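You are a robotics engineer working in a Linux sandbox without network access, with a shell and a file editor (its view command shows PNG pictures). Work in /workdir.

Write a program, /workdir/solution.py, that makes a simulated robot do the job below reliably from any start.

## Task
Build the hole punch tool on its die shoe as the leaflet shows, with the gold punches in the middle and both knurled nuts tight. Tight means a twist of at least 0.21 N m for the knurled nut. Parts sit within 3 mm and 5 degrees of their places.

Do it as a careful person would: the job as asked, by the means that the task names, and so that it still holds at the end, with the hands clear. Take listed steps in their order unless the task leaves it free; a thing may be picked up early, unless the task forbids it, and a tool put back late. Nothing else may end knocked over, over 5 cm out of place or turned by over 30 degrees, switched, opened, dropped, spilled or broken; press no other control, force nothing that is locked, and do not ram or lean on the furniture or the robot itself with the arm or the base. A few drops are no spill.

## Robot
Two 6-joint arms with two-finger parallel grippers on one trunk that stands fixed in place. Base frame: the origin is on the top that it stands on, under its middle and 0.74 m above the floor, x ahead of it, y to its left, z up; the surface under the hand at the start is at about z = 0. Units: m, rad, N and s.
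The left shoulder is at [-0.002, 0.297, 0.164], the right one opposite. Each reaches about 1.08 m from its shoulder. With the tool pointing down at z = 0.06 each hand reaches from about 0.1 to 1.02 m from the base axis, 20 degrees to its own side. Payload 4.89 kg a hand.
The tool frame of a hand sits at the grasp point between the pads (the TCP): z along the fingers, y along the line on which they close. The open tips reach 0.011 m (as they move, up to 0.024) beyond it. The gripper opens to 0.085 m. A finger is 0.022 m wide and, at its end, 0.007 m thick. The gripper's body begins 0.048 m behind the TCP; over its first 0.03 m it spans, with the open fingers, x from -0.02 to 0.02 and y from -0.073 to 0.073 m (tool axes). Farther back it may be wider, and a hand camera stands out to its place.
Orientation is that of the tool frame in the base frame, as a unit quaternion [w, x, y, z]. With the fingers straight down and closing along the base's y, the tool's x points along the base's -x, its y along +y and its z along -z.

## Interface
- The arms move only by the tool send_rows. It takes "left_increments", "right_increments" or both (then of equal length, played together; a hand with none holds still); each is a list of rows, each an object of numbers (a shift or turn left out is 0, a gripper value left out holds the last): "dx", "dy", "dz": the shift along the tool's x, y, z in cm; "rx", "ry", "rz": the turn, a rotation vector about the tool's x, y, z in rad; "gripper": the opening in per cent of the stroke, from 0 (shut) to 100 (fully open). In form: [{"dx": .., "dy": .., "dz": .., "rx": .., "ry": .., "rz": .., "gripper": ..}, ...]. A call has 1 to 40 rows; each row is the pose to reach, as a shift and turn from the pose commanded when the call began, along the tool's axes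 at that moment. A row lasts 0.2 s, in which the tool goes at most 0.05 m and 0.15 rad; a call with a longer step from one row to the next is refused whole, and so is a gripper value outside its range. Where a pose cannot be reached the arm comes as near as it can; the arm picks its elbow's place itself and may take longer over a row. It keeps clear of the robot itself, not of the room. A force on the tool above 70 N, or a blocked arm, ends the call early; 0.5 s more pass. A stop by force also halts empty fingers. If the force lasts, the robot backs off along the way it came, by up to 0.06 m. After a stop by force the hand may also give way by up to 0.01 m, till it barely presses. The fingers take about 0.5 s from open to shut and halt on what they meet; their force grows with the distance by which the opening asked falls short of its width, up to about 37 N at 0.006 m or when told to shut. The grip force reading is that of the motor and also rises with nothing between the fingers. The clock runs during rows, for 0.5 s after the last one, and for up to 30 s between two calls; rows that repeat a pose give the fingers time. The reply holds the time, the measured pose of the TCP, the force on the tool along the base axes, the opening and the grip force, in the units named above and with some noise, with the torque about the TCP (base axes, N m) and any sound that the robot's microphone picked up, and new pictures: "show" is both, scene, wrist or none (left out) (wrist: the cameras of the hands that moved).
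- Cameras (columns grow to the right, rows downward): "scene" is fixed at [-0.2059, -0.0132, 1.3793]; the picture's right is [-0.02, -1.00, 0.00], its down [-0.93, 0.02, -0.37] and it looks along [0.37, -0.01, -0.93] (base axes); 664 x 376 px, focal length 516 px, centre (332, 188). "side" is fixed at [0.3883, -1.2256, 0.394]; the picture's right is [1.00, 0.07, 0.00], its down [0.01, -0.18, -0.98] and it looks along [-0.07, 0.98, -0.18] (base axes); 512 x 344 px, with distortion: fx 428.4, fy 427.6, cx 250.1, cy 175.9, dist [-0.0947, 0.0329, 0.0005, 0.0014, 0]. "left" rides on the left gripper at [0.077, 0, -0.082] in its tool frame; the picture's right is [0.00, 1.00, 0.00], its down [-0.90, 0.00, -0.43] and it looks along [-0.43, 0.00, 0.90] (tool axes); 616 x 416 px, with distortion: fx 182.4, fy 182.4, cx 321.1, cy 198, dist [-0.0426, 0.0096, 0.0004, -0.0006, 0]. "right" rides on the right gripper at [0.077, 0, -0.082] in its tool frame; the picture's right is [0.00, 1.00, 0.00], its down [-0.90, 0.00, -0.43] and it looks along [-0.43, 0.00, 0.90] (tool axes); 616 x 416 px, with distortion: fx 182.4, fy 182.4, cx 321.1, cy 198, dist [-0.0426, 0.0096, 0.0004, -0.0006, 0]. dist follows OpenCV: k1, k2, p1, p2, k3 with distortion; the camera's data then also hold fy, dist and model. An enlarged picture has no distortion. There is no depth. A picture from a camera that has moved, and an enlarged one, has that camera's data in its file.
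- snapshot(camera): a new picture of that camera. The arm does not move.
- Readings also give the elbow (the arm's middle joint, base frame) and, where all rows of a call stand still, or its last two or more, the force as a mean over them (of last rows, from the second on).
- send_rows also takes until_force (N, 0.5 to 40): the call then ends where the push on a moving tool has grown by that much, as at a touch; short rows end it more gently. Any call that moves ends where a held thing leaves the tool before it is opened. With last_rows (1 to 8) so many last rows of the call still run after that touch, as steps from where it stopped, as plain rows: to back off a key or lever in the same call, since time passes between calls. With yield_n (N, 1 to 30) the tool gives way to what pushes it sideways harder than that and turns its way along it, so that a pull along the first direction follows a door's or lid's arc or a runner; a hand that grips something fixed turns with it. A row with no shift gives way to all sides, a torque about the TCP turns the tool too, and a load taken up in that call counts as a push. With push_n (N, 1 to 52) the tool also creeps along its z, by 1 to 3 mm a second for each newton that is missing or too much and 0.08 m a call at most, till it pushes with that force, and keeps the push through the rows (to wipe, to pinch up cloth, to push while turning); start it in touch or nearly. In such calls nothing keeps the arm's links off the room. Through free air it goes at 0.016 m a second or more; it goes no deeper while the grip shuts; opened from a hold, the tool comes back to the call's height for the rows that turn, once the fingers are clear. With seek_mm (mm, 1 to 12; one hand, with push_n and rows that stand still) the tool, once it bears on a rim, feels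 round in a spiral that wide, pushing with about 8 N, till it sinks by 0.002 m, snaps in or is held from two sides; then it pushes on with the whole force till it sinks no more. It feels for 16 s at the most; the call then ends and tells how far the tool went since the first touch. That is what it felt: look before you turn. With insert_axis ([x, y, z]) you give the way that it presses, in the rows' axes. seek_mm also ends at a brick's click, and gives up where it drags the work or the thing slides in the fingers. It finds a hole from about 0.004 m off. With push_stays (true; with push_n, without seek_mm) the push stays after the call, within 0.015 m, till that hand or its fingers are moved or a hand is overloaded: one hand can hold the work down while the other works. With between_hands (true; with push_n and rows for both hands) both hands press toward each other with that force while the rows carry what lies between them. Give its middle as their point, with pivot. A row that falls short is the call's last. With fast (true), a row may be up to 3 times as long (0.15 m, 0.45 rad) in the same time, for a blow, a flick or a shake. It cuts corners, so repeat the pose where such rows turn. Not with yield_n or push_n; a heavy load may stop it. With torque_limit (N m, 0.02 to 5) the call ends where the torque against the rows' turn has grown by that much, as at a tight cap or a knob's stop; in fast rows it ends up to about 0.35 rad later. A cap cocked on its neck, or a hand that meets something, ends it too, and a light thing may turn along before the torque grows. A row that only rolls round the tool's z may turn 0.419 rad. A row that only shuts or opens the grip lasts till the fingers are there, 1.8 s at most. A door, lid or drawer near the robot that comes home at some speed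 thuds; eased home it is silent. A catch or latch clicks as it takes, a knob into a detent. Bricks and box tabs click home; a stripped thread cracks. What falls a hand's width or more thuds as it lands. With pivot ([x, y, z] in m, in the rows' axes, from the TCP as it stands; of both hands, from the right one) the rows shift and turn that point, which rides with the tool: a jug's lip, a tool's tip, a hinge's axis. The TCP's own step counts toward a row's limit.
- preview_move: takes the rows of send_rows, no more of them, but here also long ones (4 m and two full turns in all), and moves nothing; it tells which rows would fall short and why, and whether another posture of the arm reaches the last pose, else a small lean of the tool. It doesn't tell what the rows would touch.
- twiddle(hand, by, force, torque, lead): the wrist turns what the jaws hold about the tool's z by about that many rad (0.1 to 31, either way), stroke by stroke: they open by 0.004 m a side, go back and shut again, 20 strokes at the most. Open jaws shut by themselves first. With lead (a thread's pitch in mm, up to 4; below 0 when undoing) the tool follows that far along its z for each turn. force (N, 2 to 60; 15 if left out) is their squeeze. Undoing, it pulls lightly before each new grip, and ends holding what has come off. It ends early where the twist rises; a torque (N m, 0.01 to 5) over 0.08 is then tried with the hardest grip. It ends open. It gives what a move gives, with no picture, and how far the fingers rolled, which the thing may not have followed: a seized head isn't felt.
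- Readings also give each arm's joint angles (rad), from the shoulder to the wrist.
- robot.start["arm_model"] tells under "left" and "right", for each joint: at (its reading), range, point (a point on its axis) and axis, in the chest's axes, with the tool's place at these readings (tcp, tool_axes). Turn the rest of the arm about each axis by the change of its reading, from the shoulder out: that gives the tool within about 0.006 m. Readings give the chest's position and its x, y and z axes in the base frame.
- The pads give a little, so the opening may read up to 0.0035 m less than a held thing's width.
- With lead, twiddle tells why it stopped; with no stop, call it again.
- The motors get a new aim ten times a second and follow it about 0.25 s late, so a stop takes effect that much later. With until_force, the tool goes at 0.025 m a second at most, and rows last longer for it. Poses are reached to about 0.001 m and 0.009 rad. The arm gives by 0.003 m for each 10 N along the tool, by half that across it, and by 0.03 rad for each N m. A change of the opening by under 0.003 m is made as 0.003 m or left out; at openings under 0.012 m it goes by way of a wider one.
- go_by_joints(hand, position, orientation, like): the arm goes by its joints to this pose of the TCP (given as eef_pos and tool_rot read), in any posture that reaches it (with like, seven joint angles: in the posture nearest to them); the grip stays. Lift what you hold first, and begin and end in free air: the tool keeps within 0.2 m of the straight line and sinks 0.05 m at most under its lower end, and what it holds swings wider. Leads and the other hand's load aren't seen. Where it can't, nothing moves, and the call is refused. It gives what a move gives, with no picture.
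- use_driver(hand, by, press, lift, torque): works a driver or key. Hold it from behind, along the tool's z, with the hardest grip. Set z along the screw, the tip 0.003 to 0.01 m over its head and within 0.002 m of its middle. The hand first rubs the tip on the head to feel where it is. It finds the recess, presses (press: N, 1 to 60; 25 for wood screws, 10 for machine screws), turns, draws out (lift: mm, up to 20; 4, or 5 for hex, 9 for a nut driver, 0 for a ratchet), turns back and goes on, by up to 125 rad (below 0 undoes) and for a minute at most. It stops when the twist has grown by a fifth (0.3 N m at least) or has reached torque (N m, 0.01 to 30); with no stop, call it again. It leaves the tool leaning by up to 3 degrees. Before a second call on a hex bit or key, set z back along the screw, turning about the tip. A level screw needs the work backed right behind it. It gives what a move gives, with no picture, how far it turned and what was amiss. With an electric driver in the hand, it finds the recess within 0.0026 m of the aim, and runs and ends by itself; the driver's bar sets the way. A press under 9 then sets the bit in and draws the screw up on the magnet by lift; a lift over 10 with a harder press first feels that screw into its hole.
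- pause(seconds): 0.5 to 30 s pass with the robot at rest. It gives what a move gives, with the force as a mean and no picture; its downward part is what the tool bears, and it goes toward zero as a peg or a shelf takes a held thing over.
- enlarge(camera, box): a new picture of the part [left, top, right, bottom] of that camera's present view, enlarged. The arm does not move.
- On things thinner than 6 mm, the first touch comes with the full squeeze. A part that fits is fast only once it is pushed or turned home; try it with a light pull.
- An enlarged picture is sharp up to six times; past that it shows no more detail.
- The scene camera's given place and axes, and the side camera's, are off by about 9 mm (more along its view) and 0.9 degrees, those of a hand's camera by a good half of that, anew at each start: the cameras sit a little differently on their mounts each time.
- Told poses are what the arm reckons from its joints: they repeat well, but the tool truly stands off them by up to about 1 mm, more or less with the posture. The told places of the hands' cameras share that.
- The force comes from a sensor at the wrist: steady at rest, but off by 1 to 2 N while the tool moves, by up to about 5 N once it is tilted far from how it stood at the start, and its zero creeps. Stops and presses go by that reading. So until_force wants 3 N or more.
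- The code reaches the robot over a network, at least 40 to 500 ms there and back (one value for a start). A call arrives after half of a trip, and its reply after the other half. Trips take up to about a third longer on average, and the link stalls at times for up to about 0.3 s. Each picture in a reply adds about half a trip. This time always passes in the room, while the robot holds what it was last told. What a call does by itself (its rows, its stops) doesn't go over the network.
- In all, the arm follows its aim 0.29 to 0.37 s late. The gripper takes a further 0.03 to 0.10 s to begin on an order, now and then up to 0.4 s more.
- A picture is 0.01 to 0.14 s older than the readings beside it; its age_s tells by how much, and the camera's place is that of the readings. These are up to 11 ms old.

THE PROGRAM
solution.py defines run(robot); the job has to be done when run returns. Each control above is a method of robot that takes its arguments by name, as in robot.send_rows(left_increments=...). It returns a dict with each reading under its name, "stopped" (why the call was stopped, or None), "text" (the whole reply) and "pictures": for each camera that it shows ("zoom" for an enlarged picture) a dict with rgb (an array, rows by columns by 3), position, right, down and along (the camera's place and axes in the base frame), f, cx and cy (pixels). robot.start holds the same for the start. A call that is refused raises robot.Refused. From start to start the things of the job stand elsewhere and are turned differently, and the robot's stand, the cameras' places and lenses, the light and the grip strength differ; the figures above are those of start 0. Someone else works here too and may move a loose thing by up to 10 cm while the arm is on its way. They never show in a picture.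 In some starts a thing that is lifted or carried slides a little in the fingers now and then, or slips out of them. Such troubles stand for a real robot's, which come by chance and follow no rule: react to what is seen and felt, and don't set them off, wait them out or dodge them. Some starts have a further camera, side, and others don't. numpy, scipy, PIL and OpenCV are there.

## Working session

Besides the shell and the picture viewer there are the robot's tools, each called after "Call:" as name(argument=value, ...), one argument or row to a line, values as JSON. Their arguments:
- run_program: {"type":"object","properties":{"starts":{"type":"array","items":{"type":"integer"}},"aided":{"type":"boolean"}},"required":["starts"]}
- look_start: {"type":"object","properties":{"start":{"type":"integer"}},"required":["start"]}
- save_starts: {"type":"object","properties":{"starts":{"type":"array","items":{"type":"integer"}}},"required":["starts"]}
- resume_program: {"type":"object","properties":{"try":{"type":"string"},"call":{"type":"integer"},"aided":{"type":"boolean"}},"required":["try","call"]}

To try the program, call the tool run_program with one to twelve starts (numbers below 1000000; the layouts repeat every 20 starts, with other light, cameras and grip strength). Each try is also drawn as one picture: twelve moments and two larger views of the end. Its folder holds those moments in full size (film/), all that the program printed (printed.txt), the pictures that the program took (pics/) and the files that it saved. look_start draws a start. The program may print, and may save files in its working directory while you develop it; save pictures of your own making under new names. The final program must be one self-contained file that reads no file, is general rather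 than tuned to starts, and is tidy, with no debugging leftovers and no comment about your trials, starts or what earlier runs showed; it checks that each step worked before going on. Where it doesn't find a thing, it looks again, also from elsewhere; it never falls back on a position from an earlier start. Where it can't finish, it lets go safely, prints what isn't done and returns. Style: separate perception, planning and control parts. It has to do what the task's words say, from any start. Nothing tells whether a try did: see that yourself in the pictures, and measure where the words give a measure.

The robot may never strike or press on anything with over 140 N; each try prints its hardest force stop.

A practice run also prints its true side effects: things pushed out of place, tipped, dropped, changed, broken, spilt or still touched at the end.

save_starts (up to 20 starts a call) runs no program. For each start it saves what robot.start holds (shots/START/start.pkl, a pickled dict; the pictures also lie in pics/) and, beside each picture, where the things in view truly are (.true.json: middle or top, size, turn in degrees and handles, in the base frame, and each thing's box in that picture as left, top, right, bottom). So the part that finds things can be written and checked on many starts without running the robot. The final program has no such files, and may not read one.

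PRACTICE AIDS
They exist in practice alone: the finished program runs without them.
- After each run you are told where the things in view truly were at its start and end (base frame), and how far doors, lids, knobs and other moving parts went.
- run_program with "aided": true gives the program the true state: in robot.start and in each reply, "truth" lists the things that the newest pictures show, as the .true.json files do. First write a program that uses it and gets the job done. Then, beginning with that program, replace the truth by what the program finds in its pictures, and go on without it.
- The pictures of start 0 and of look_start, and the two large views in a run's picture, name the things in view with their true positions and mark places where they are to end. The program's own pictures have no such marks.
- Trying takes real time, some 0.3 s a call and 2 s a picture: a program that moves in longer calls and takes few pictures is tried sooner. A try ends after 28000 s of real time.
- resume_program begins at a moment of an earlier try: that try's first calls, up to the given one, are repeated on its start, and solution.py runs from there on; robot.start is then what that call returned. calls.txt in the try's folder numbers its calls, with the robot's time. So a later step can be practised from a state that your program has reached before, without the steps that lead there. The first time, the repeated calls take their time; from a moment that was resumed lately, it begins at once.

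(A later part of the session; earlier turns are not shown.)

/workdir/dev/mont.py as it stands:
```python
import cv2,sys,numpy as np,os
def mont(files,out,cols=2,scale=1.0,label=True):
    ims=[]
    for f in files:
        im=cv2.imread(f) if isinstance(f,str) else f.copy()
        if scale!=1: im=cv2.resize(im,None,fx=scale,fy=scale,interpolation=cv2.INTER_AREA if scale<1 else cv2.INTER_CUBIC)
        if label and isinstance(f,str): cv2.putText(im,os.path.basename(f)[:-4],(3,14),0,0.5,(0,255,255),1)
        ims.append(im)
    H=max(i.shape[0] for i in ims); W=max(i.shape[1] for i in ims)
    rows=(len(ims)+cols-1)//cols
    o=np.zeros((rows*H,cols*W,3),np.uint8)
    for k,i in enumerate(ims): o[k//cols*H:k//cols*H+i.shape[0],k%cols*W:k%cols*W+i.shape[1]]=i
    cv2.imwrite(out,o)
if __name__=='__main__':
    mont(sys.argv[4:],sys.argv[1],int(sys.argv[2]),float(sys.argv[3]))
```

View /workdir/pics/col.png

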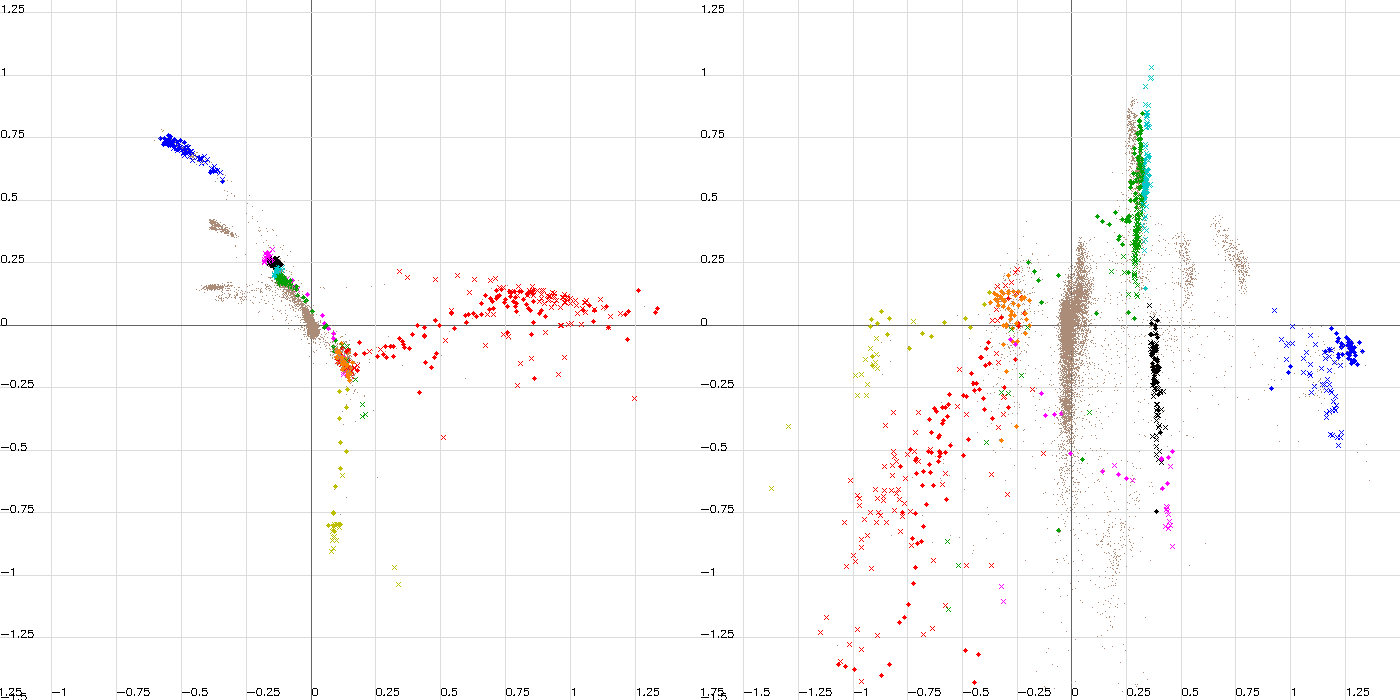

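```bash
mkdir -p /workdir/src && cd /workdir && cat > src/a_model.py <<'E'
"""Builds the hole punch tool on its die shoe.

The file has four parts: the shapes of the things, perception (finding them
with the hand cameras), planning (grasps and ways that keep clear) and control
(moving the arms and checking each step).  Units are m, rad and N; a pose is a
4 x 4 matrix in the base frame unless its name says otherwise.
"""
import itertools
from dataclasses import dataclass, field

import cv2
import numpy as np
from scipy.spatial.transform import Rotation

# =============================================================================
# Geometry and the shapes of the things
# =============================================================================

UP = np.array([0.0, 0.0, 1.0])
FINGERS_DOWN = np.diag([-1.0, 1.0, -1.0])
CUBE = np.array(list(itertools.product((-1.0, 1.0), repeat=3)))
inv = np.linalg.inv
norm = np.linalg.norm


def frame(position=(0, 0, 0), turn=(0, 0, 0)):
    """The pose with this position and rotation vector."""
    pose = np.eye(4)
    pose[:3, :3] = cv2.Rodrigues(np.array(turn, float))[0]
    pose[:3, 3] = position
    return pose


def turn_of(pose):
    return Rotation.from_matrix(pose[:3, :3]).as_rotvec()


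def yaw_of(pose):
    return np.arctan2(pose[1, 0], pose[0, 0])


def apply(pose, points):
    return np.asarray(points) @ pose[:3, :3].T + pose[:3, 3]


def shifted(pose, shift):
    return frame(shift) @ pose


def raised(pose, height):
    return shifted(pose, UP * height)


def tool_pose(position, yaw=0.0, lean=0.0, roll=0.0):
    """Fingers down, turned by yaw; a positive lean takes the wrist away from the camera's side."""
    pose = frame(position, UP * yaw)
    pose[:3, :3] = pose[:3, :3] @ FINGERS_DOWN @ Rotation.from_euler("YX", [lean, roll]).as_matrix()
    return pose


def tool_angles(pose):
    """The yaw, lean and roll of tool_pose."""
    return Rotation.from_matrix(pose[:3, :3] @ FINGERS_DOWN).as_euler("ZYX") * [1, 1, -1]


def circle(radius, z, x=0.0, y=0.0, count=40):
    angle = np.linspace(0, 2 * np.pi, count, endpoint=False)
    return np.c_[x + radius * np.cos(angle), y + radius * np.sin(angle), np.full(count, z)]


def rectangle(length, width, z):
    return np.c_[np.array([[1, 1], [-1, 1], [-1, -1], [1, -1]]) * [length / 2, width / 2], np.full(4, z)]


@dataclass
class Box:
    """A cuboid: the pose of its middle and half of its size."""
    pose: np.ndarray
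    half: np.ndarray

    @classmethod
    def between(cls, low, high):
        low, high = np.array(low, float), np.array(high, float)
        return cls(frame((low + high) / 2), abs(high - low) / 2)

    def at(self, pose):
        return Box(pose @ self.pose, self.half)

    def corners(self, margin=0.0):
        return apply(self.pose, CUBE * (self.half + margin))


@dataclass(eq=False)
class Kind:
    """A shape, with its origin under its middle and its x along its length.

    solids are the corner points of convex pieces, marks the closed lines that show on its top.
    """
    name: str
    colour: str
    size: tuple
    solids: list
    marks: list = field(default_factory=list)
    round: bool = False

    @property
    def height(self):
        return self.size[2]

    @property
    def boxes(self):
        return [Box.between(solid.min(0), solid.max(0)) for solid in self.solids]


def slab(name, colour, size, holes=()):
    length, width, height = size
    top = rectangle(length, width, height)
    rims = [circle(d / 2, height, side * x, side * y) for x, y, d in holes for side in (1, -1)]
    return Kind(name, colour, size, [np.vstack([rectangle(length, width, 0), top])], [top] + rims)


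def turned(name, colour, pieces, rings):
    """A round part from the (radius, z) outline of each piece and the radii that show on its top."""
    width, height = np.max(np.vstack(pieces), axis=0) * [2, 1]
    solids = [np.vstack([circle(radius, z) for radius, z in piece]) for piece in pieces]
    return Kind(name, colour, (width, width, height), solids, [circle(r, height) for r in rings], round=True)


def punch(name, colour, shank):
    head = [(0.007, 0.026), (0.007, 0.039), (0.006, 0.040)]
    return turned(name, colour, [head, [(shank / 2, 0.0), (shank / 2, 0.026)]], [0.006])


def shoe_body(length, width, height, radius):
    rings = [rectangle(length - 2 * radius * (1 - np.cos(a)), width - 2 * radius * (1 - np.cos(a)),
                       height - radius * (1 - np.sin(a))) for a in np.linspace(0, np.pi / 2, 5)]
    return Kind("die shoe", "green", (length, width, height), [np.vstack(rings + [rectangle(length, width, 0)])])


POST_X, GOLD_X, BLACK_X = 0.062, 0.0095, 0.0285
DOWEL_XY = (0.036, -0.016)
DOWEL_TOP, POST_TOP, STUD_TOP = 0.030, 0.076, 0.096
THREAD_PITCH_MM = 1.25
PUNCH_HOLES = [(GOLD_X, 0, 0.0086), (BLACK_X, 0, 0.0056)]

SHOE = shoe_body(0.170, 0.080, 0.020, 0.0015)
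DIE = slab("black die plate", "dark", (0.088, 0.050, 0.012), PUNCH_HOLES + [(*DOWEL_XY, 0.0066)])
GUIDE = slab("silver guide plate", "silver", (0.156, 0.044, 0.012), PUNCH_HOLES + [(POST_X, 0, 0.0147)])
HEAD = slab("blue head plate", "blue", (0.156, 0.036, 0.010), [(POST_X, 0, 0.009)])
SPRING = turned("red die spring", "red", [[(0.011, 0.0), (0.012, 0.002), (0.012, 0.028), (0.011, 0.030)]], [])
GOLD_PUNCH = punch("thick gold punch", "gold", 0.008)
BLACK_PUNCH = punch("thin black punch", "black", 0.005)
NUT = turned("knurled nut", "silver", [[(0.0148, 0.007), (0.0148, 0.016), (0.014, 0.017)]], [0.004, 0.014])
BLOCK = slab("punch block", "wood", (0.150, 0.040, 0.030))
BOARD = slab("parts board", "wood", (0.150, 0.110, 0.008))

STROKE = 0.085


def tip_reach(opening):
    """How far the finger tips reach beyond the TCP; they swing on an arc as the gripper shuts."""
    return np.sqrt(0.05715 ** 2 - (opening / 2 - 0.0053) ** 2) - 0.0329


def finger_boxes(opening):
    tip, inner = tip_reach(opening), opening / 2
    return [Box.between((-0.011, side * inner, tip - back), (0.011, side * (inner + thick), tip - front))
            for side in (1, -1) for thick, front, back in ((0.0075, 0.0, 0.04), (0.018, 0.02, 0.065))]


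def gripper_boxes(opening):
    links = 0.064 + 0.009 * opening / STROKE
    return finger_boxes(opening) + [
        Box.between((-0.020, -links, -0.098), (0.020, links, -0.040)),
        Box.between((-0.055, -0.038, -0.125), (0.040, 0.038, -0.081)),
        Box.between((0.040, -0.045, -0.125), (0.098, 0.045, -0.080)),
        Box.between((-0.048, -0.048, -0.280), (0.048, 0.048, -0.125))]


E
cat > src/b_perception.py <<'E'
# =============================================================================
# Perception
# =============================================================================

def ramp(value, zero, one):
    return np.clip((value - zero) / (one - zero), 0, 1)


def log_colour(rgb):
    """Per pixel the logarithms of red over green, blue over green and green."""
    red, green, blue = cv2.split(np.log(cv2.GaussianBlur(rgb, (0, 0), 1.0) + 4))
    return np.dstack([red - green, blue - green, green])


def table_colour(rgb):
    return np.median(log_colour(rgb.astype(np.float32)).reshape(-1, 3), axis=0)


def colour_share(tint, colour):
    """How well each pixel has the colour, from 0 to 1; tint is its log_colour less the table's."""
    red, blue, light = cv2.split(tint)
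    if colour == "red":
        return ramp(red, 0.35, 0.60)
    if colour == "gold":
        return ramp(blue, -0.35, -0.60)
    if colour == "blue":
        return ramp(blue, 0.42, 0.55) * ramp(red, -0.15, -0.25)
    if colour == "green":
        return ramp(red, -0.18, -0.28) * ramp(red + blue, -0.03, -0.13)
    if colour == "wood":
        return ramp(red - blue, 0.10, 0.20)
    grey = ramp(blue - red, 0.12, 0.24) * ramp(blue - red, 0.70, 0.55) * ramp(red + blue, -0.10, -0.02)
    zero, one = {"silver": (-0.05, 0.15), "dark": (0.30, 0.10), "black": (-0.10, -0.35)}[colour]
    return grey * ramp(light, zero, one)


def sample(image, pixels):
    pixels = pixels.astype(np.float32)
    return cv2.remap(image, pixels[..., 0], pixels[..., 1], cv2.INTER_LINEAR, borderMode=cv2.BORDER_REPLICATE)


class View:
    """An undistorted picture from a hand camera, with the pose of the hand."""

    def __init__(self, picture, tool, opening, mount, table):
        self.rgb = picture["rgb"].astype(np.float32)
        self.focal, self.centre = picture["f"], np.array([picture["cx"], picture["cy"]])
        self.tool, self.opening = tool, opening
        self.tint = (log_colour(self.rgb) - table).astype(np.float32)
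        self.smooth = cv2.GaussianBlur(self.rgb, (0, 0), 0.8)
        self.shares = {}
        self.remount(mount)

    def remount(self, mount):
        self.camera = self.tool @ mount
        self.clear = np.ones(self.rgb.shape[:2], np.float32)
        self.clear[:3] = self.clear[-3:] = self.clear[:, :3] = self.clear[:, -3:] = 0
        for finger in finger_boxes(self.opening):
            self.hide(self.project(finger.at(self.tool).corners(0.0012)))

    def share(self, colour):
        if colour not in self.shares:
            self.shares[colour] = colour_share(self.tint, colour).astype(np.float32)
        return self.shares[colour]

    def pixels(self, seen):
        """Pixels of points given in the camera's frame."""
        return seen[..., :2] / np.maximum(seen[..., 2:], 0.01) * self.focal + self.centre

    def project(self, points):
        return self.pixels(apply(inv(self.camera), points))

    def on_plane(self, pixels, z):
        rays = np.c_[(pixels - self.centre) / self.focal, np.ones(len(pixels))] @ self.camera[:3, :3].T
        eye = self.camera[:3, 3]
        return eye + rays * (z - eye[2]) / np.minimum(rays[:, 2:], -0.05)

    def hide(self, pixels):
        paint(self.clear, pixels, 0)


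def paint(image, pixels, value):
    """Fills the convex hull of the pixels."""
    hull = cv2.convexHull(np.round(np.clip(pixels, -4000, 4000) * 4).astype(np.int32))
    cv2.fillConvexPoly(image, hull, value, shift=2)


def trace(view, seen_from, loop, spacing=5.0):
    """Points along a closed line of a part, evenly spread in the picture, with their outward normals there."""
    loop = np.vstack([loop, loop[:1]])
    seen = apply(seen_from, loop)
    pixels = view.pixels(seen)
    steps = np.diff(pixels, axis=0)
    lengths = norm(steps, axis=1) + 1e-9
    ends = np.r_[0, np.cumsum(lengths)]
    count = int(np.clip(ends[-1] / spacing, 12, 250))
    along = (np.arange(count) + 0.5) * ends[-1] / count
    piece = np.searchsorted(ends, along) - 1
    part = (along - ends[piece]) / lengths[piece]
    points = loop[piece] + part[:, None] * (loop[piece + 1] - loop[piece])
    winding = np.sign(np.sum(pixels[:-1, 0] * steps[:, 1] - pixels[:-1, 1] * steps[:, 0]))
    return points, steps[piece, ::-1] * [winding, -winding] / lengths[piece, None]


def model_edges(view, kind, seen_from, marks):
    """The points and normals of a part's outline and, if asked, of the lines on its top."""
    outlines = [view.pixels(apply(seen_from, solid)).astype(np.float32) for solid in kind.solids]
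    hulls = [cv2.convexHull(outline, returnPoints=False).ravel() for outline in outlines]
    edges = []
    for index, (solid, hull) in enumerate(zip(kind.solids, hulls)):
        points, normals = trace(view, seen_from, solid[hull])
        pixels = view.pixels(apply(seen_from, points))
        free = np.ones(len(points), bool)
        for other in set(range(len(hulls))) - {index}:
            shape = outlines[other][hulls[other]]
            free &= [cv2.pointPolygonTest(shape, tuple(map(float, p)), True) < -2 for p in pixels]
        edges.append((points[free], normals[free]))
    if marks and inv(seen_from)[2, 3] > kind.height + 0.01:
        edges += [trace(view, seen_from, loop) for loop in kind.marks]
    return np.vstack([e[0] for e in edges]), np.vstack([e[1] for e in edges])


def find_edges(view, image, pixels, normals, reach, signed):
    """For each pixel the way along its normal to the best edge nearby, and the step in the image there."""
    offsets = np.arange(-np.ceil(2 * reach) - 2, np.ceil(2 * reach) + 2.1, 0.5)
    line = pixels[:, None] + offsets[None, :, None] * normals[:, None]
    across = normals[:, None, ::-1] * [1, -1]
    profile = sum(sample(image, line + k * across) for k in (-1, 0, 1)) / 3
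    step = profile[:, :-4] - profile[:, 4:]
    step = np.maximum(step, 0) if signed else norm(step, axis=2)
    step = step * (sample(view.clear, line)[:, 2:-2] > 0.99)
    before, here, after = step[:, :-2], step[:, 1:-1], step[:, 2:]
    offsets = offsets[3:-3]
    merit = np.sqrt(here) * (here >= before) * (here > after) * np.exp(-0.5 * (offsets / reach) ** 2)
    rows, best = np.arange(len(pixels)), merit.argmax(axis=1)
    a, b, c = before[rows, best], here[rows, best], after[rows, best]
    fine = 0.25 * (a - c) / np.minimum(a - 2 * b + c, -1e-6)
    return offsets[best] + np.clip(fine, -0.5, 0.5), b * (merit[rows, best] > 0)


def match(views, kind, seen_from, spread, stages, usable=None):
    """Fits parameters so that the part's edges fall on those in the pictures.

    seen_from(parameters) gives the part's pose in each camera, and spread how far each parameter may be
    from zero.  A stage is (reach, fine): coarse ones follow the outline of the part's colour, fine ones all
    edges.  Returns the parameters and the share of the visible edges that the pictures bear out.
    """
    spread = np.array(spread, float)
    values, free = np.zeros(len(spread)), np.flatnonzero(spread)
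    support = 0.0
    for reach, fine in stages:
        targets = []
        for view, pose in zip(views, seen_from(values)):
            points, normals = model_edges(view, kind, pose, fine)
            pixels = view.pixels(apply(pose, points))
            keep = sample(view.clear, pixels[:, None])[:, 0] > 0.99
            if usable is not None:
                keep &= usable(points)
            if keep.sum() < 8:
                targets.append(None)
                continue
            points, normals, pixels = points[keep], normals[keep], pixels[keep]
            scale = view.focal / np.median(apply(pose, points)[:, 2])
            image, faint = (view.smooth, 7.0) if fine else (view.share(kind.colour), 0.08)
            way, step = find_edges(view, image, pixels, normals, max(reach * scale, 1.0), not fine)
            targets.append((points, normals, pixels + way[:, None] * normals,
                            ramp(step, faint, 3 * faint), max(0.4 * reach * scale, 0.6), scale))
        used = [(i, t) for i, t in enumerate(targets) if t is not None]
        if not used:
            return values, 0.0

        def misses(trial):
            poses = seen_from(trial)
            return np.concatenate([np.sum((views[i].pixels(apply(poses[i], t[0])) - t[2]) * t[1], axis=1) / t[4]
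                                   for i, t in used])

        strength = np.concatenate([t[3] for _, t in used])
        for _ in range(4):
            miss = misses(values)
            slopes = np.stack([(misses(values + 1e-5 * np.eye(len(values))[k]) - miss) / 1e-5 for k in free], axis=1)
            weighted = slopes.T * (0.1 * strength / (1 + miss ** 2))
            prior = spread[free] ** -2.0
            values[free] -= np.linalg.solve(weighted @ slopes + np.diag(prior), weighted @ miss + prior * values[free])
        slack = np.concatenate([np.full(len(t[0]), max(0.0005 * t[5], 1.0) / t[4]) for _, t in used])
        support = np.mean((abs(misses(values)) < slack) & (strength > 0))
    return values, support


COARSE = [(0.006, False), (0.004, False), (0.002, False)]
FINE = [(0.0015, True), (0.0008, True), (0.0005, True), (0.0005, True)]


def fit_pose(views, kind, pose, spread, stages, about=None):
    """Refines a pose by a shift and turn along the axes of the frame about (the part's own if left out)."""
    about = pose if about is None else about
    rest = inv(about) @ pose
    cameras = [inv(view.camera) @ about for view in views]
    values, support = match(views, kind, lambda v: [c @ frame(v[:3], v[3:]) @ rest for c in cameras], spread, stages)
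    return about @ frame(values[:3], values[3:]) @ rest, support


def cover(view, kind, pose):
    """The share of the part's visible area that has its colour, and the share of it that is visible."""
    area = np.zeros(view.clear.shape, np.float32)
    outlines = [view.project(apply(pose, solid)) for solid in kind.solids]
    for outline in outlines:
        paint(area, outline, 1)
    whole = max(cv2.contourArea(cv2.convexHull(o.astype(np.float32))) for o in outlines)
    visible = np.sum(area * view.clear)
    return np.sum(area * view.clear * view.share(kind.colour)) / max(visible, 1), min(visible / max(whole, 1), 1)


def patches(view, colour, footprint, z, centre, radius, count):
    """The best places on the plane at z where the colour fills a footprint and not its surroundings.

    footprint is a length and a width, or a diameter.  Returns tuples of score, position and yaw.
    """
    cell = 0.002 if footprint[0] > 0.04 else 0.001
    span = int((footprint[0] * 0.6 + 0.008) / cell)
    steps = np.arange(-span - int(radius / cell), span + int(radius / cell) + 1) * cell
    x, y = np.meshgrid(centre[0] + steps, centre[1] + steps)
    pixels = view.project(np.dstack([x, y, np.full(x.shape, z)]))
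    clear = sample(view.clear, pixels)
    share = sample(view.share(colour), pixels) * clear
    u, v = np.meshgrid(*[np.arange(-span, span + 1) * cell] * 2)
    best, best_yaw = np.zeros(x.shape, np.float32), np.zeros(x.shape)
    for yaw in np.radians(np.arange(-180, 0, 6)) if len(footprint) == 2 else [0.0]:
        if len(footprint) == 2:
            outside = np.maximum(abs(u * np.cos(yaw) + v * np.sin(yaw)) - footprint[0] / 2,
                                 abs(v * np.cos(yaw) - u * np.sin(yaw)) - footprint[1] / 2)
        else:
            outside = np.hypot(u, v) - footprint[0] / 2
        body, ring = (np.float32(m / m.sum()) for m in (outside < 0, (outside > 0.002) & (outside < 0.008)))
        score = cv2.filter2D(share, -1, body - ring, borderType=cv2.BORDER_CONSTANT)
        best_yaw[score > best] = yaw
        best = np.maximum(best, score)
    best[np.hypot(x - centre[0], y - centre[1]) > radius] = 0
    found = []
    while len(found) < count and best.max() > 0.2:
        at = np.unravel_index(best.argmax(), best.shape)
        found.append((float(best[at]), np.array([x[at], y[at], z]), best_yaw[at]))
        best[np.hypot(x - x[at], y - y[at]) < 0.8 * footprint[-1]] = 0
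    return found


@dataclass(eq=False)
class Thing:
    kind: Kind
    pose: np.ndarray
    quality: float = 1.0

    @property
    def middle(self):
        return apply(self.pose, UP * self.kind.height / 2)

    @property
    def boxes(self):
        return [box.at(self.pose) for box in self.kind.boxes]


def find_standing(view, kind, floor, centre, radius, count=1):
    """Parts that stand upright with their foot at the height floor, the best first."""
    footprint = kind.size[:1] if kind.round else kind.size[:2]
    z = floor + (kind.boxes[0].pose[2, 3] if kind.round else kind.height)
    things = []
    for score, position, yaw in patches(view, kind.colour, footprint, z, centre, radius, count):
        spread = [0.01, 0.01, 0, 0, 0, 0 if kind.round else 0.1]
        pose, support = fit_pose([view], kind, frame([*position[:2], floor], UP * yaw), spread, COARSE + FINE)
        things.append(Thing(kind, pose, support))
        things[-1].info = (score, support, *cover(view, kind, pose))
    return things


def mask_leaflet(view):
    """Hides the leaflet, whose drawings have the parts' colours, and returns the ends of its foot, if seen."""
    rows, columns = np.indices(view.clear.shape)
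    ground = view.on_plane(np.c_[columns.ravel(), rows.ravel()], 0.0).reshape(*rows.shape, 3)
    paper = (view.share("silver") > 0.5) & (abs(ground[..., 1]) < 0.52) & (view.clear > 0)
    paper = cv2.morphologyEx(paper.astype(np.uint8), cv2.MORPH_CLOSE, np.ones((3, 3)))
    shapes = cv2.findContours(paper, cv2.RETR_EXTERNAL, cv2.CHAIN_APPROX_SIMPLE)[0]
    hulls = [cv2.convexHull(shape)[:, 0] for shape in shapes]
    hulls = [hull for hull in hulls if len(hull) > 2 and hull[:, 1].max() > rows.max() - 6]
    if not hulls:
        return None
    view.hide(np.vstack([max(hulls, key=cv2.contourArea) + step for step in 2 * CUBE[::2, :2]]))
    hull = cv2.approxPolyDP(max(hulls, key=cv2.contourArea), 2, True)[:, 0]
    corners = view.on_plane(hull.astype(float), 0.0)
    sides = [(a, b) for a, b in zip(corners, np.roll(corners, -1, axis=0)) if b[1] - a[1] > 1.3 * abs(b[0] - a[0])]
    return max(sides, key=lambda side: side[1][1] - side[0][1], default=None)


def calibrate(views, mount, shoe):
    """Finds how the camera sits on the hand, and the shoe, from pictures of the shoe's top edges."""
    def seen_from(v):
        return [inv(view.tool @ mount @ frame(v[3:6], v[6:])) @ shoe @ frame([*v[:2], 0], UP * v[2]) for view in views]

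    def top_edges(points):
        return (points[:, 2] > 0.018) & (abs(points[:, 1]) > 0.017)

    stages = [(0.008, False), (0.005, False)] + COARSE[1:] + FINE
    v, support = match(views, SHOE, seen_from, [0.02, 0.02, 0.1] + [0.01] * 3 + [0.02] * 3, stages, top_edges)
    return mount @ frame(v[3:6], v[6:]), shoe @ frame([*v[:2], 0], UP * v[2]), support


E
cat > dev/lib.py <<'E'
import glob,sys,pickle,numpy as np,cv2,time
sys.path.insert(0,'/workdir/dev')
from mont import mont
np.set_printoptions(suppress=True,linewidth=170,precision=2)
for f in sorted(glob.glob('/workdir/src/[a-c]_*.py')): exec(compile(open(f).read(),f,'exec'))
def told_camera(p):
    C=np.eye(4); C[:3,:3]=Rotation.from_matrix(np.c_[p['right'],p['down'],p['along']]).as_matrix(); C[:3,3]=p['position']; return C
def told_tool(r,h):
    q=r[h+'_tool_rot']; T=np.eye(4); T[:3,:3]=Rotation.from_quat([*q[1:],q[0]]).as_matrix(); T[:3,3]=r[h+'_eef_pos']; return T
def draw(view,things,scale=1,mask=True):
    im=view.rgb[...,::-1].copy()
    if mask: im[view.clear<1]=im[view.clear<1]*0.6+[0,0,60]
    im=cv2.resize(im.clip(0,255).astype(np.uint8),None,fx=scale,fy=scale,interpolation=cv2.INTER_CUBIC)
    for t in things:
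        M=inv(view.camera)@t.pose; P,n=model_edges(view,t.kind,M,True)
        for u in (view.pixels(apply(M,P))+0.5)*scale-0.5: cv2.circle(im,tuple(np.round(u*8).astype(int)),6,(0,255,0),-1,cv2.LINE_AA,3)
    return im
E
cat > dev/t1.py <<'E'
from lib import *
KINDS={k.name:k for k in (DIE,GUIDE,HEAD,SPRING,GOLD_PUNCH,BLACK_PUNCH,NUT,BLOCK,BOARD)}
ims=[];err={}
for s in (1,4,8,9,10,12,13,16):
    d=pickle.load(open(f'runs/007_start{s}/log.pkl','rb'))
    for h in ('left','right'):
        nominal=inv(told_tool(d['start'],h))@told_camera(d['start']['pictures'][h])
        es=[e for e in d['log'] if e['hand']==h]; table=table_colour(es[0]['pic']['rgb'])
        def V(e,mount):
            T=e['T'].copy(); T[:3,:3]=told_camera(e['pic'])[:3,:3]@nominal[:3,:3].T
            return View(e['pic'],T,e['width'],mount,table)
        t0=time.time()
        sv=V(es[0],nominal); foot=mask_leaflet(sv)
        shoe=find_standing(sv,SHOE,0,(0.33,0),0.3)[0]
        mount,S,sup=calibrate([V(e,nominal) for e in es if e['tag']=='cal'],nominal,shoe.pose)
        D=inv(nominal)@mount
        print(s,h,'shoe',S[:2,3]*1000,np.degrees(yaw_of(S)).round(2),'sup %.2f'%sup,'mount',D[:3,3]*1000,turn_of(D)*1000,np.array(shoe.info),'t %.1f'%(time.time()-t0))
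        sv.remount(mount); foot=mask_leaflet(sv); allt=[]
        for n,k in KINDS.items():
            tr=[t for t in d['truth'].values() if t['name']==n and (t['centre'][1]>0)==(h=='left')]
            if not tr: continue
            ts=find_standing(sv,k,tr[0]['foot_top_z'][0],(0.3,0.2 if h=='left' else -0.2),0.3,len(tr)+2)
            for t in ts:
                e=min((t.pose[:2,3]-q['centre'][:2] for q in tr),key=norm)
                err.setdefault(('S',n,norm(e)<0.01),[]).append(np.r_[e*1000,t.info])
            allt+=ts
        if s in(1,8): ims.append(draw(sv,allt))
        for e in es:
            if e['tag']!='hover': continue
            v=V(e,mount); q=e['info']; k=KINDS[q['name']]
            t=find_standing(v,k,q['foot_top_z'][0],np.array(q['centre'][:2])+[.003,-.002],0.012)[0]
            err.setdefault(('H',k.name,True),[]).append(np.r_[(t.pose[:2,3]-q['centre'][:2])*1000,t.info])
            if s==13: ims.append(draw(v,[t]))
for k,v in sorted(err.items()):
    v=np.array(v); print(k,len(v),'mean',v[:,:2].mean(0),'sd',v[:,:2].std(0),'min',v[:,2:].min(0),'max',v[:,2:].max(0))
mont(ims[:4],'pics/m.png',2,1); mont(ims[4:],'pics/m2.png',3,0.85)
E
time python3 dev/t1.py
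```

```text
1 left shoe [329.32  19.91] -90.23 sup 0.95 mount [-6.57  4.55  7.19] [ 2.41 -4.49  6.25] [0.91 0.97 0.91 1.  ] t 0.4
1 right shoe [329.88  20.07] -90.14 sup 0.97 mount [-5.45  1.47 -6.75] [-8.81 -1.17  2.04] [0.94 0.81 0.89 1.  ] t 0.3
4 left shoe [329.62  19.61] -90.15 sup 0.97 mount [ 3.54 -3.39 -7.06] [-4.84 -9.38 -5.88] [0.93 0.65 0.87 1.  ] t 0.3
4 right shoe [329.84  19.61] -89.9 sup 0.96 mount [-0.91 -3.43  6.82] [-0.25 -2.7   9.45] [0.87 0.82 0.94 1.  ] t 0.3
8 left shoe [329.61  20.2 ] -90.03 sup 0.98 mount [-1.27 -9.02 -0.1 ] [-11.21   3.03  -3.86] [0.92 0.96 0.91 1.  ] t 0.4
8 right shoe [330.06  20.38] -89.95 sup 0.97 mount [ -0.23  -4.29 -15.64] [-10.96   0.61   0.16] [0.93 0.65 0.86 1.  ] t 0.3
9 left shoe [330.16  19.84] -90.05 sup 0.97 mount [-3.43  1.53 -4.54] [-1.2   1.12  6.11] [0.94 0.78 0.89 1.  ] t 0.4
9 right shoe [330.14  20.16] -90.24 sup 0.97 mount [ 0.71 -2.29 -6.94] [-5.3   4.87  0.81] [0.94 0.62 0.88 1.  ] t 0.3
10 left shoe [329.8   21.06] -90.09 sup 0.95 mount [ 2.1  -1.74  8.1 ] [-2.14  2.05  2.15] [0.88 0.82 0.93 1.  ] t 0.4
10 right shoe [330.35  19.41] -90.25 sup 0.96 mount [ 1.96 -1.09 -3.1 ] [-19.23  -2.75  -1.03] [0.93 0.86 0.9  1.  ] t 0.4
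12 left shoe [329.36  19.95] -90.28 sup 0.97 mount [4.95 2.96 1.57] [15.29 -5.02  7.31] [0.93 0.95 0.91 1.  ] t 0.4
12 right shoe [329.92  19.6 ] -90.03 sup 0.97 mount [-1.92 -2.04 -2.75] [-17.74  -0.41  10.28] [0.94 0.77 0.9  1.  ] t 0.3
13 left shoe [329.42  20.3 ] -90.05 sup 0.97 mount [ 1.84  6.59 -0.86] [-1.6   0.25 -3.05] [0.93 0.53 0.88 1.  ] t 0.4
13 right shoe [329.24  19.53] -90.05 sup 0.96 mount [-2.76 -6.2  -4.09] [-2.45 -6.51  3.45] [0.92 0.95 0.91 1.  ] t 0.3
16 left shoe [329.94  20.43] -89.88 sup 0.97 mount [-0.28  3.01  2.35] [ 5.15 -4.47  1.98] [0.93 0.87 0.9  1.  ] t 0.4
16 right shoe [329.69  20.03] -90.19 sup 0.97 mount [ 3.32 -2.08 -2.03] [  2.03 -11.51  -3.31] [0.9  0.99 0.93 1.  ] t 0.4
('H', 'black die plate', True) 8 mean [-0.39 -0.4 ] sd [0.41 0.45] min [0.94 0.79 0.96 1.  ] max [0.99 1.   0.99 1.  ]
('H', 'blue head plate', True) 8 mean [-0.48 -0.26] sd [0.54 0.4 ] min [0.92 0.95 0.97 1.  ] max [0.98 1.   0.97 1.  ]
('H', 'knurled nut', True) 16 mean [0.1  1.94] sd [0.88 1.65] min [0.8  0.27 0.68 1.  ] max [0.89 0.96 0.8  1.  ]
('H', 'red die spring', True) 16 mean [-0.03  0.12] sd [0.3  0.37] min [0.69 0.8  0.88 1.  ] max [0.9  1.   0.93 1.  ]
('H', 'silver guide plate', True) 8 mean [-0.3  -0.24] sd [0.49 0.7 ] min [0.87 0.87 0.92 1.  ] max [0.92 1.   0.93 1.  ]
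('H', 'thick gold punch', True) 16 mean [-0.07  0.5 ] sd [0.37 0.45] min [0.88 0.7  0.74 1.  ] max [0.93 0.8  0.79 1.  ]
('H', 'thin black punch', True) 16 mean [-0.2   0.46] sd [0.42 0.47] min [0.93 0.67 0.51 1.  ] max [0.98 0.77 0.54 1.  ]
('S', 'black die plate', np.False_) 16 mean [21.33 83.87] sd [162.75 114.56] min [0.36 0.05 0.45 0.71] max [0.57 0.32 0.73 1.  ]
('S', 'black die plate', np.True_) 8 mean [-1.23  0.06] sd [0.52 0.69] min [0.96 0.89 0.96 1.  ] max [0.99 0.99 0.98 1.  ]
('S', 'blue head plate', np.False_) 16 mean [-1.23 -0.24] sd [ 4.88 29.03] min [0.63 0.4  0.72 1.  ] max [0.71 0.59 0.78 1.  ]
('S', 'blue head plate', np.True_) 8 mean [-1.14 -0.4 ] sd [0.59 0.87] min [0.9  0.84 0.91 1.  ] max [0.99 1.   0.93 1.  ]
('S', 'knurled nut', np.False_) 16 mean [153.42 103.49] sd [28.74 57.46] min [0.31 0.25 0.23 1.  ] max [0.66 0.72 0.54 1.  ]
('S', 'knurled nut', np.True_) 16 mean [-0.06 -0.17] sd [0.67 0.43] min [0.85 0.8  0.72 1.  ] max [0.92 0.98 0.81 1.  ]
('S', 'parts board', np.False_) 8 mean [177.77 -16.52] sd [41.25 69.58] min [0.4  0.11 0.42 1.  ] max [0.48 0.18 0.5  1.  ]
('S', 'parts board', np.True_) 8 mean [-0.57 -0.35] sd [0.73 0.42] min [0.78 0.87 0.81 1.  ] max [0.86 1.   0.87 1.  ]
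('S', 'punch block', np.False_) 16 mean [-116.83    5.68] sd [75.89 53.96] min [0.42 0.21 0.56 1.  ] max [0.62 0.68 0.96 1.  ]
('S', 'punch block', np.True_) 8 mean [-0.13 -0.48] sd [0.86 0.47] min [0.53 0.8  0.93 1.  ] max [0.81 1.   0.95 1.  ]
('S', 'red die spring', np.True_) 16 mean [-0.41 -0.36] sd [0.56 0.55] min [0.81 0.62 0.73 1.  ] max [0.98 1.   0.87 1.  ]
('S', 'silver guide plate', np.False_) 16 mean [-0.68  0.01] sd [ 8.67 37.3 ] min [0.57 0.46 0.68 1.  ] max [0.63 0.55 0.74 1.  ]
('S', 'silver guide plate', np.True_) 8 mean [-0.69  0.03] sd [0.3  0.73] min [0.87 0.99 0.9  1.  ] max [0.94 1.   0.94 1.  ]
('S', 'thick gold punch', np.True_) 16 mean [-0.22 -0.56] sd [0.73 0.62] min [0.58 0.   0.35 1.  ] max [0.94 1.   0.68 1.  ]
('S', 'thin black punch', np.False_) 15 mean [-251.97 -122.87] sd [47.58 92.63] min [0.34 0.04 0.42 0.96] max [0.64 0.41 0.93 1.  ]
('S', 'thin black punch', np.True_) 16 mean [-0.15 -0.3 ] sd [0.55 0.42] min [0.4  0.67 0.18 1.  ] max [0.64 0.86 0.45 1.  ]
real	0m19.433s
user	0m22.318s
sys	0m0.595s
```

View /workdir/pics/m.png

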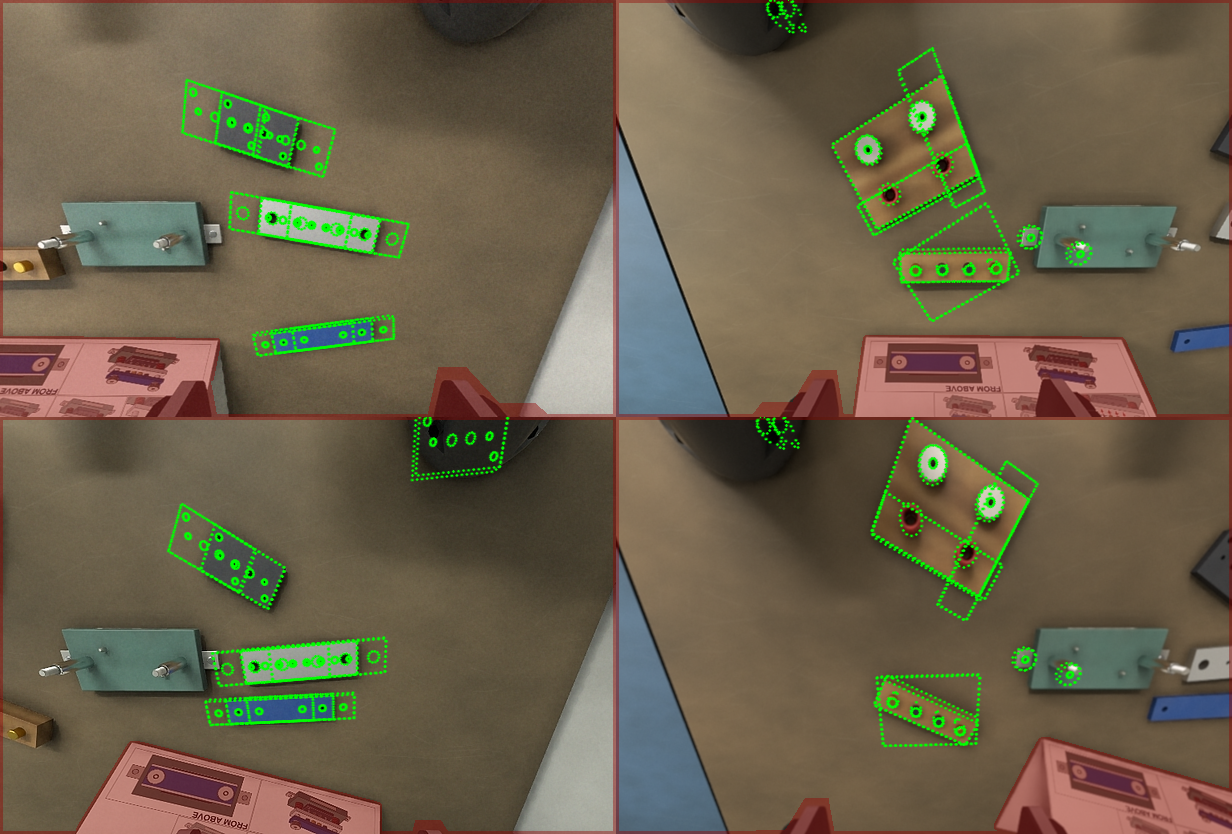

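View /workdir/pics/m2.png

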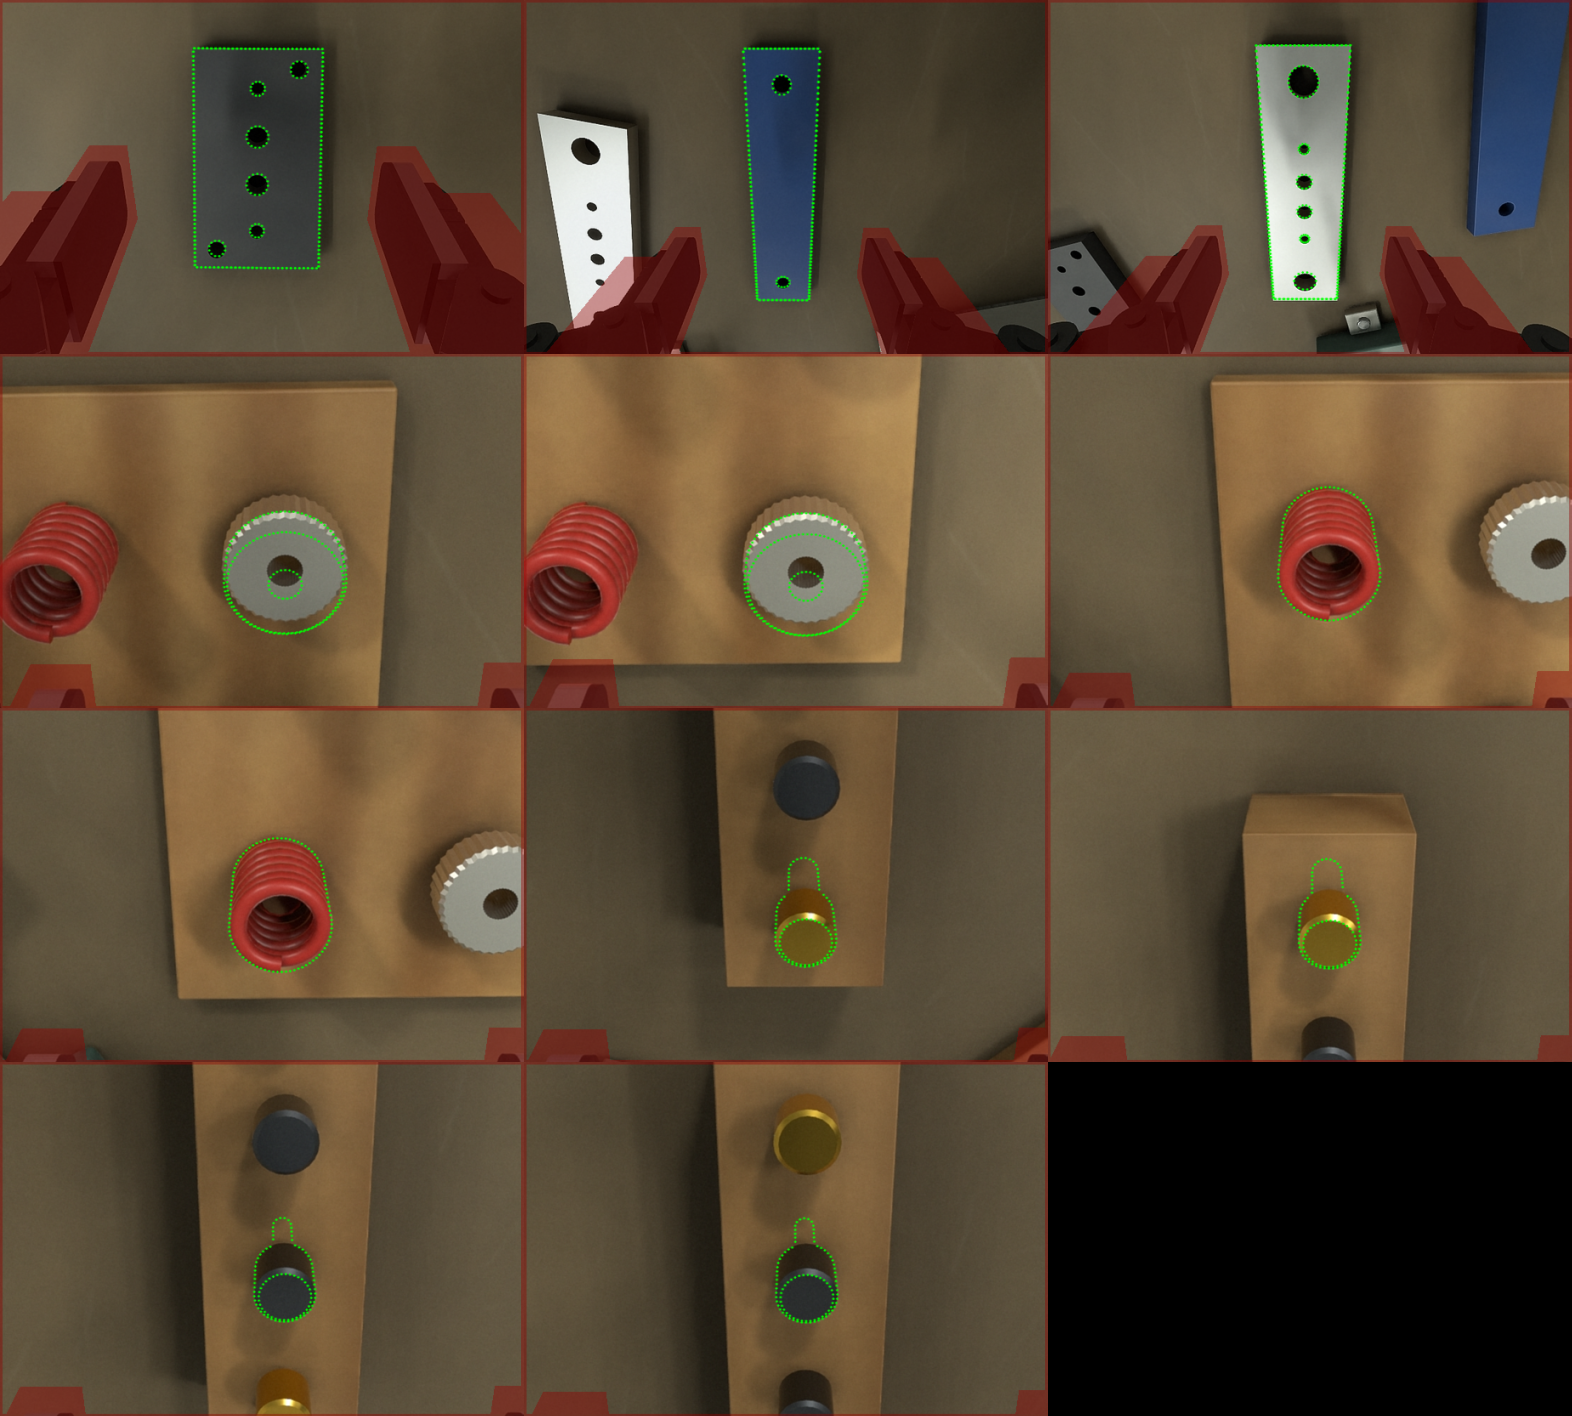

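```bash
cd /workdir && python3 - <<'E'
import pickle
d=pickle.load(open('shots/3/start.pkl','rb'))
print(d.keys()); print(d['arm_model']['left']); print(d['arm_model'].keys()); print({k:v for k,v in d['pictures']['left'].items() if k!='rgb'})
for s in range(20):
    d=pickle.load(open(f'shots/{s}/start.pkl','rb')); print(s,d['chest position'],d['left_eef_pos'],d['right_eef_pos'],d['left_tool_rot'],d['left_width'])
E
```

```text
dict_keys(['stopped', 'text', 'clock', 'left_eef_pos', 'left_tool_rot', 'left_contact_force', 'left_ft_torque', 'left_width', 'left_grip_force', 'left_joint angles', 'left_elbow', 'right_eef_pos', 'right_tool_rot', 'right_contact_force', 'right_ft_torque', 'right_width', 'right_grip_force', 'right_joint angles', 'right_elbow', 'chest position', 'chest axes', 'pictures', 'arm_model'])
{'at': [0.24086, 0.0761, 0.0, 1.43134, 1.50796, 1.57167, 0.24173], 'range': [[-2.96706, 2.96706], [-1.65806, 1.95477], [0.0, 0.0], [0.03491, 2.86234], [-1.15192, 4.76475], [-2.96706, 2.96706], [-3.05433, 3.05433]], 'point': [[0.06, 0.42, 0.0], [0.0271, 0.286, 0.0], [0.0271, 0.286, 0.0], [0.0897, 0.4055, 0.4238], [0.4696, 0.3122, 0.4486], [0.4394, 0.1889, 0.4486], [0.5365, 0.1651, 0.3487]], 'axis': [[0.0, 0.0, -1.0], [0.2385, 0.9712, 0.0], [0.0, 0.0, 0.0], [0.2385, 0.9712, 0.0], [-0.2385, -0.9712, 0.0], [0.9712, -0.2385, 0.0006], [-0.0008, -0.0007, 1.0]], 'slides': [False, False, False, False, False, False, False], 'tcp': [0.5367, 0.1652, 0.2066], 'tool_axes': [[-1.0, -0.001, -0.0008], [-0.001, 1.0, 0.0007], [0.0008, 0.0007, -1.0]]}
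dict_keys(['left', 'right'])
{'position': array([0.4593, 0.1665, 0.4518]), 'right': array([-4.e-04,  1.e+00,  1.e-03]), 'down': array([ 9.019e-01, -1.000e-04,  4.318e-01]), 'along': array([ 0.4318,  0.0011, -0.9019]), 'f': 182.4, 'cx': 321.1, 'cy': 198.0, 'fy': 182.4, 'dist': array([-0.0426,  0.0096,  0.0004, -0.0006,  0.    ]), 'model': 'radial', 'age_s': 0.019}
0 [0.0, -0.0, 0.164] [0.471, 0.0623, 0.3881] [0.5265, -0.3107, 0.3862] [0.001, 0.0, 1.0, 0.0] 0.0851
1 [0.0001, -0.0001, 0.164] [0.5571, 0.0643, 0.314] [0.6478, -0.4528, 0.3011] [0.0, 0.0, 1.0, 0.0] 0.0853
2 [0.0001, 0.0003, 0.1639] [0.5466, 0.126, 0.3616] [0.5323, -0.3391, 0.2965] [0.0, 0.001, 1.0, 0.0] 0.0851
3 [-0.0002, -0.0001, 0.1641] [0.5367, 0.1651, 0.3707] [0.5093, -0.2351, 0.3027] [0.0, 0.0, 1.0, 0.0] 0.0852
4 [-0.0001, -0.0002, 0.1641] [0.5479, 0.1185, 0.2867] [0.6226, -0.4732, 0.3316] [0.0, 0.0, 1.0, 0.0] 0.0852
5 [0.0, 0.0, 0.1639] [0.5402, 0.1517, 0.3599] [0.5503, -0.252, 0.2782] [0.0, 0.0, 1.0, 0.0] 0.0851
6 [-0.0001, 0.0, 0.164] [0.5762, 0.1702, 0.2864] [0.6207, -0.5161, 0.2807] [0.0, 0.0, 1.0, 0.0] 0.0852
7 [-0.0001, 0.0, 0.164] [0.5442, 0.1373, 0.3485] [0.6205, -0.4472, 0.3398] [0.0, 0.0, 1.0, 0.0] 0.0853
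8 [-0.0001, 0.0001, 0.164] [0.4662, 0.0889, 0.3624] [0.5413, -0.3466, 0.3242] [-0.001, 0.001, 1.0, 0.0] 0.0851
9 [-0.0001, 0.0, 0.164] [0.6137, 0.1463, 0.2878] [0.583, -0.4084, 0.3838] [0.0, 0.0, 1.0, 0.0] 0.0852
10 [0.0001, 0.0, 0.1638] [0.5315, 0.1796, 0.3677] [0.6194, -0.3894, 0.3017] [-0.001, 0.0, 1.0, 0.0] 0.0851
11 [-0.0, -0.0, 0.164] [0.5541, 0.0867, 0.3409] [0.4951, -0.2639, 0.32] [0.0, 0.0, 1.0, 0.0] 0.0852
12 [0.0, -0.0001, 0.1638] [0.5374, 0.1585, 0.3689] [0.5078, -0.2388, 0.359] [0.0, 0.001, 1.0, 0.0] 0.0852
13 [0.0001, 0.0, 0.1637] [0.4658, 0.0907, 0.377] [0.4777, -0.2931, 0.3315] [-0.001, 0.001, 1.0, 0.002] 0.0851
14 [-0.0, -0.0001, 0.164] [0.5578, 0.0602, 0.3393] [0.4679, -0.3089, 0.3807] [0.001, 0.0, 1.0, 0.0] 0.0853
15 [-0.0, -0.0001, 0.1641] [0.55, 0.1133, 0.3238] [0.6012, -0.469, 0.2965] [0.0, 0.0, 1.0, 0.0] 0.0851
16 [-0.0001, -0.0001, 0.1641] [0.555, 0.0815, 0.3469] [0.4908, -0.3799, 0.3182] [0.0, 0.0, 1.0, 0.0] 0.0851
17 [-0.0001, -0.0, 0.164] [0.5582, 0.057, 0.3755] [0.4412, -0.3468, 0.3513] [0.0, 0.0, 1.0, 0.0] 0.0853
18 [0.0002, -0.0001, 0.1638] [0.4674, 0.0844, 0.3709] [0.636, -0.4862, 0.3061] [0.0, 0.0, 1.0, 0.0] 0.0852
19 [-0.0, -0.0, 0.164] [0.5475, 0.1223, 0.343] [0.4872, -0.3963, 0.3317] [0.0, 0.001, 1.0, 0.0] 0.0852
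```

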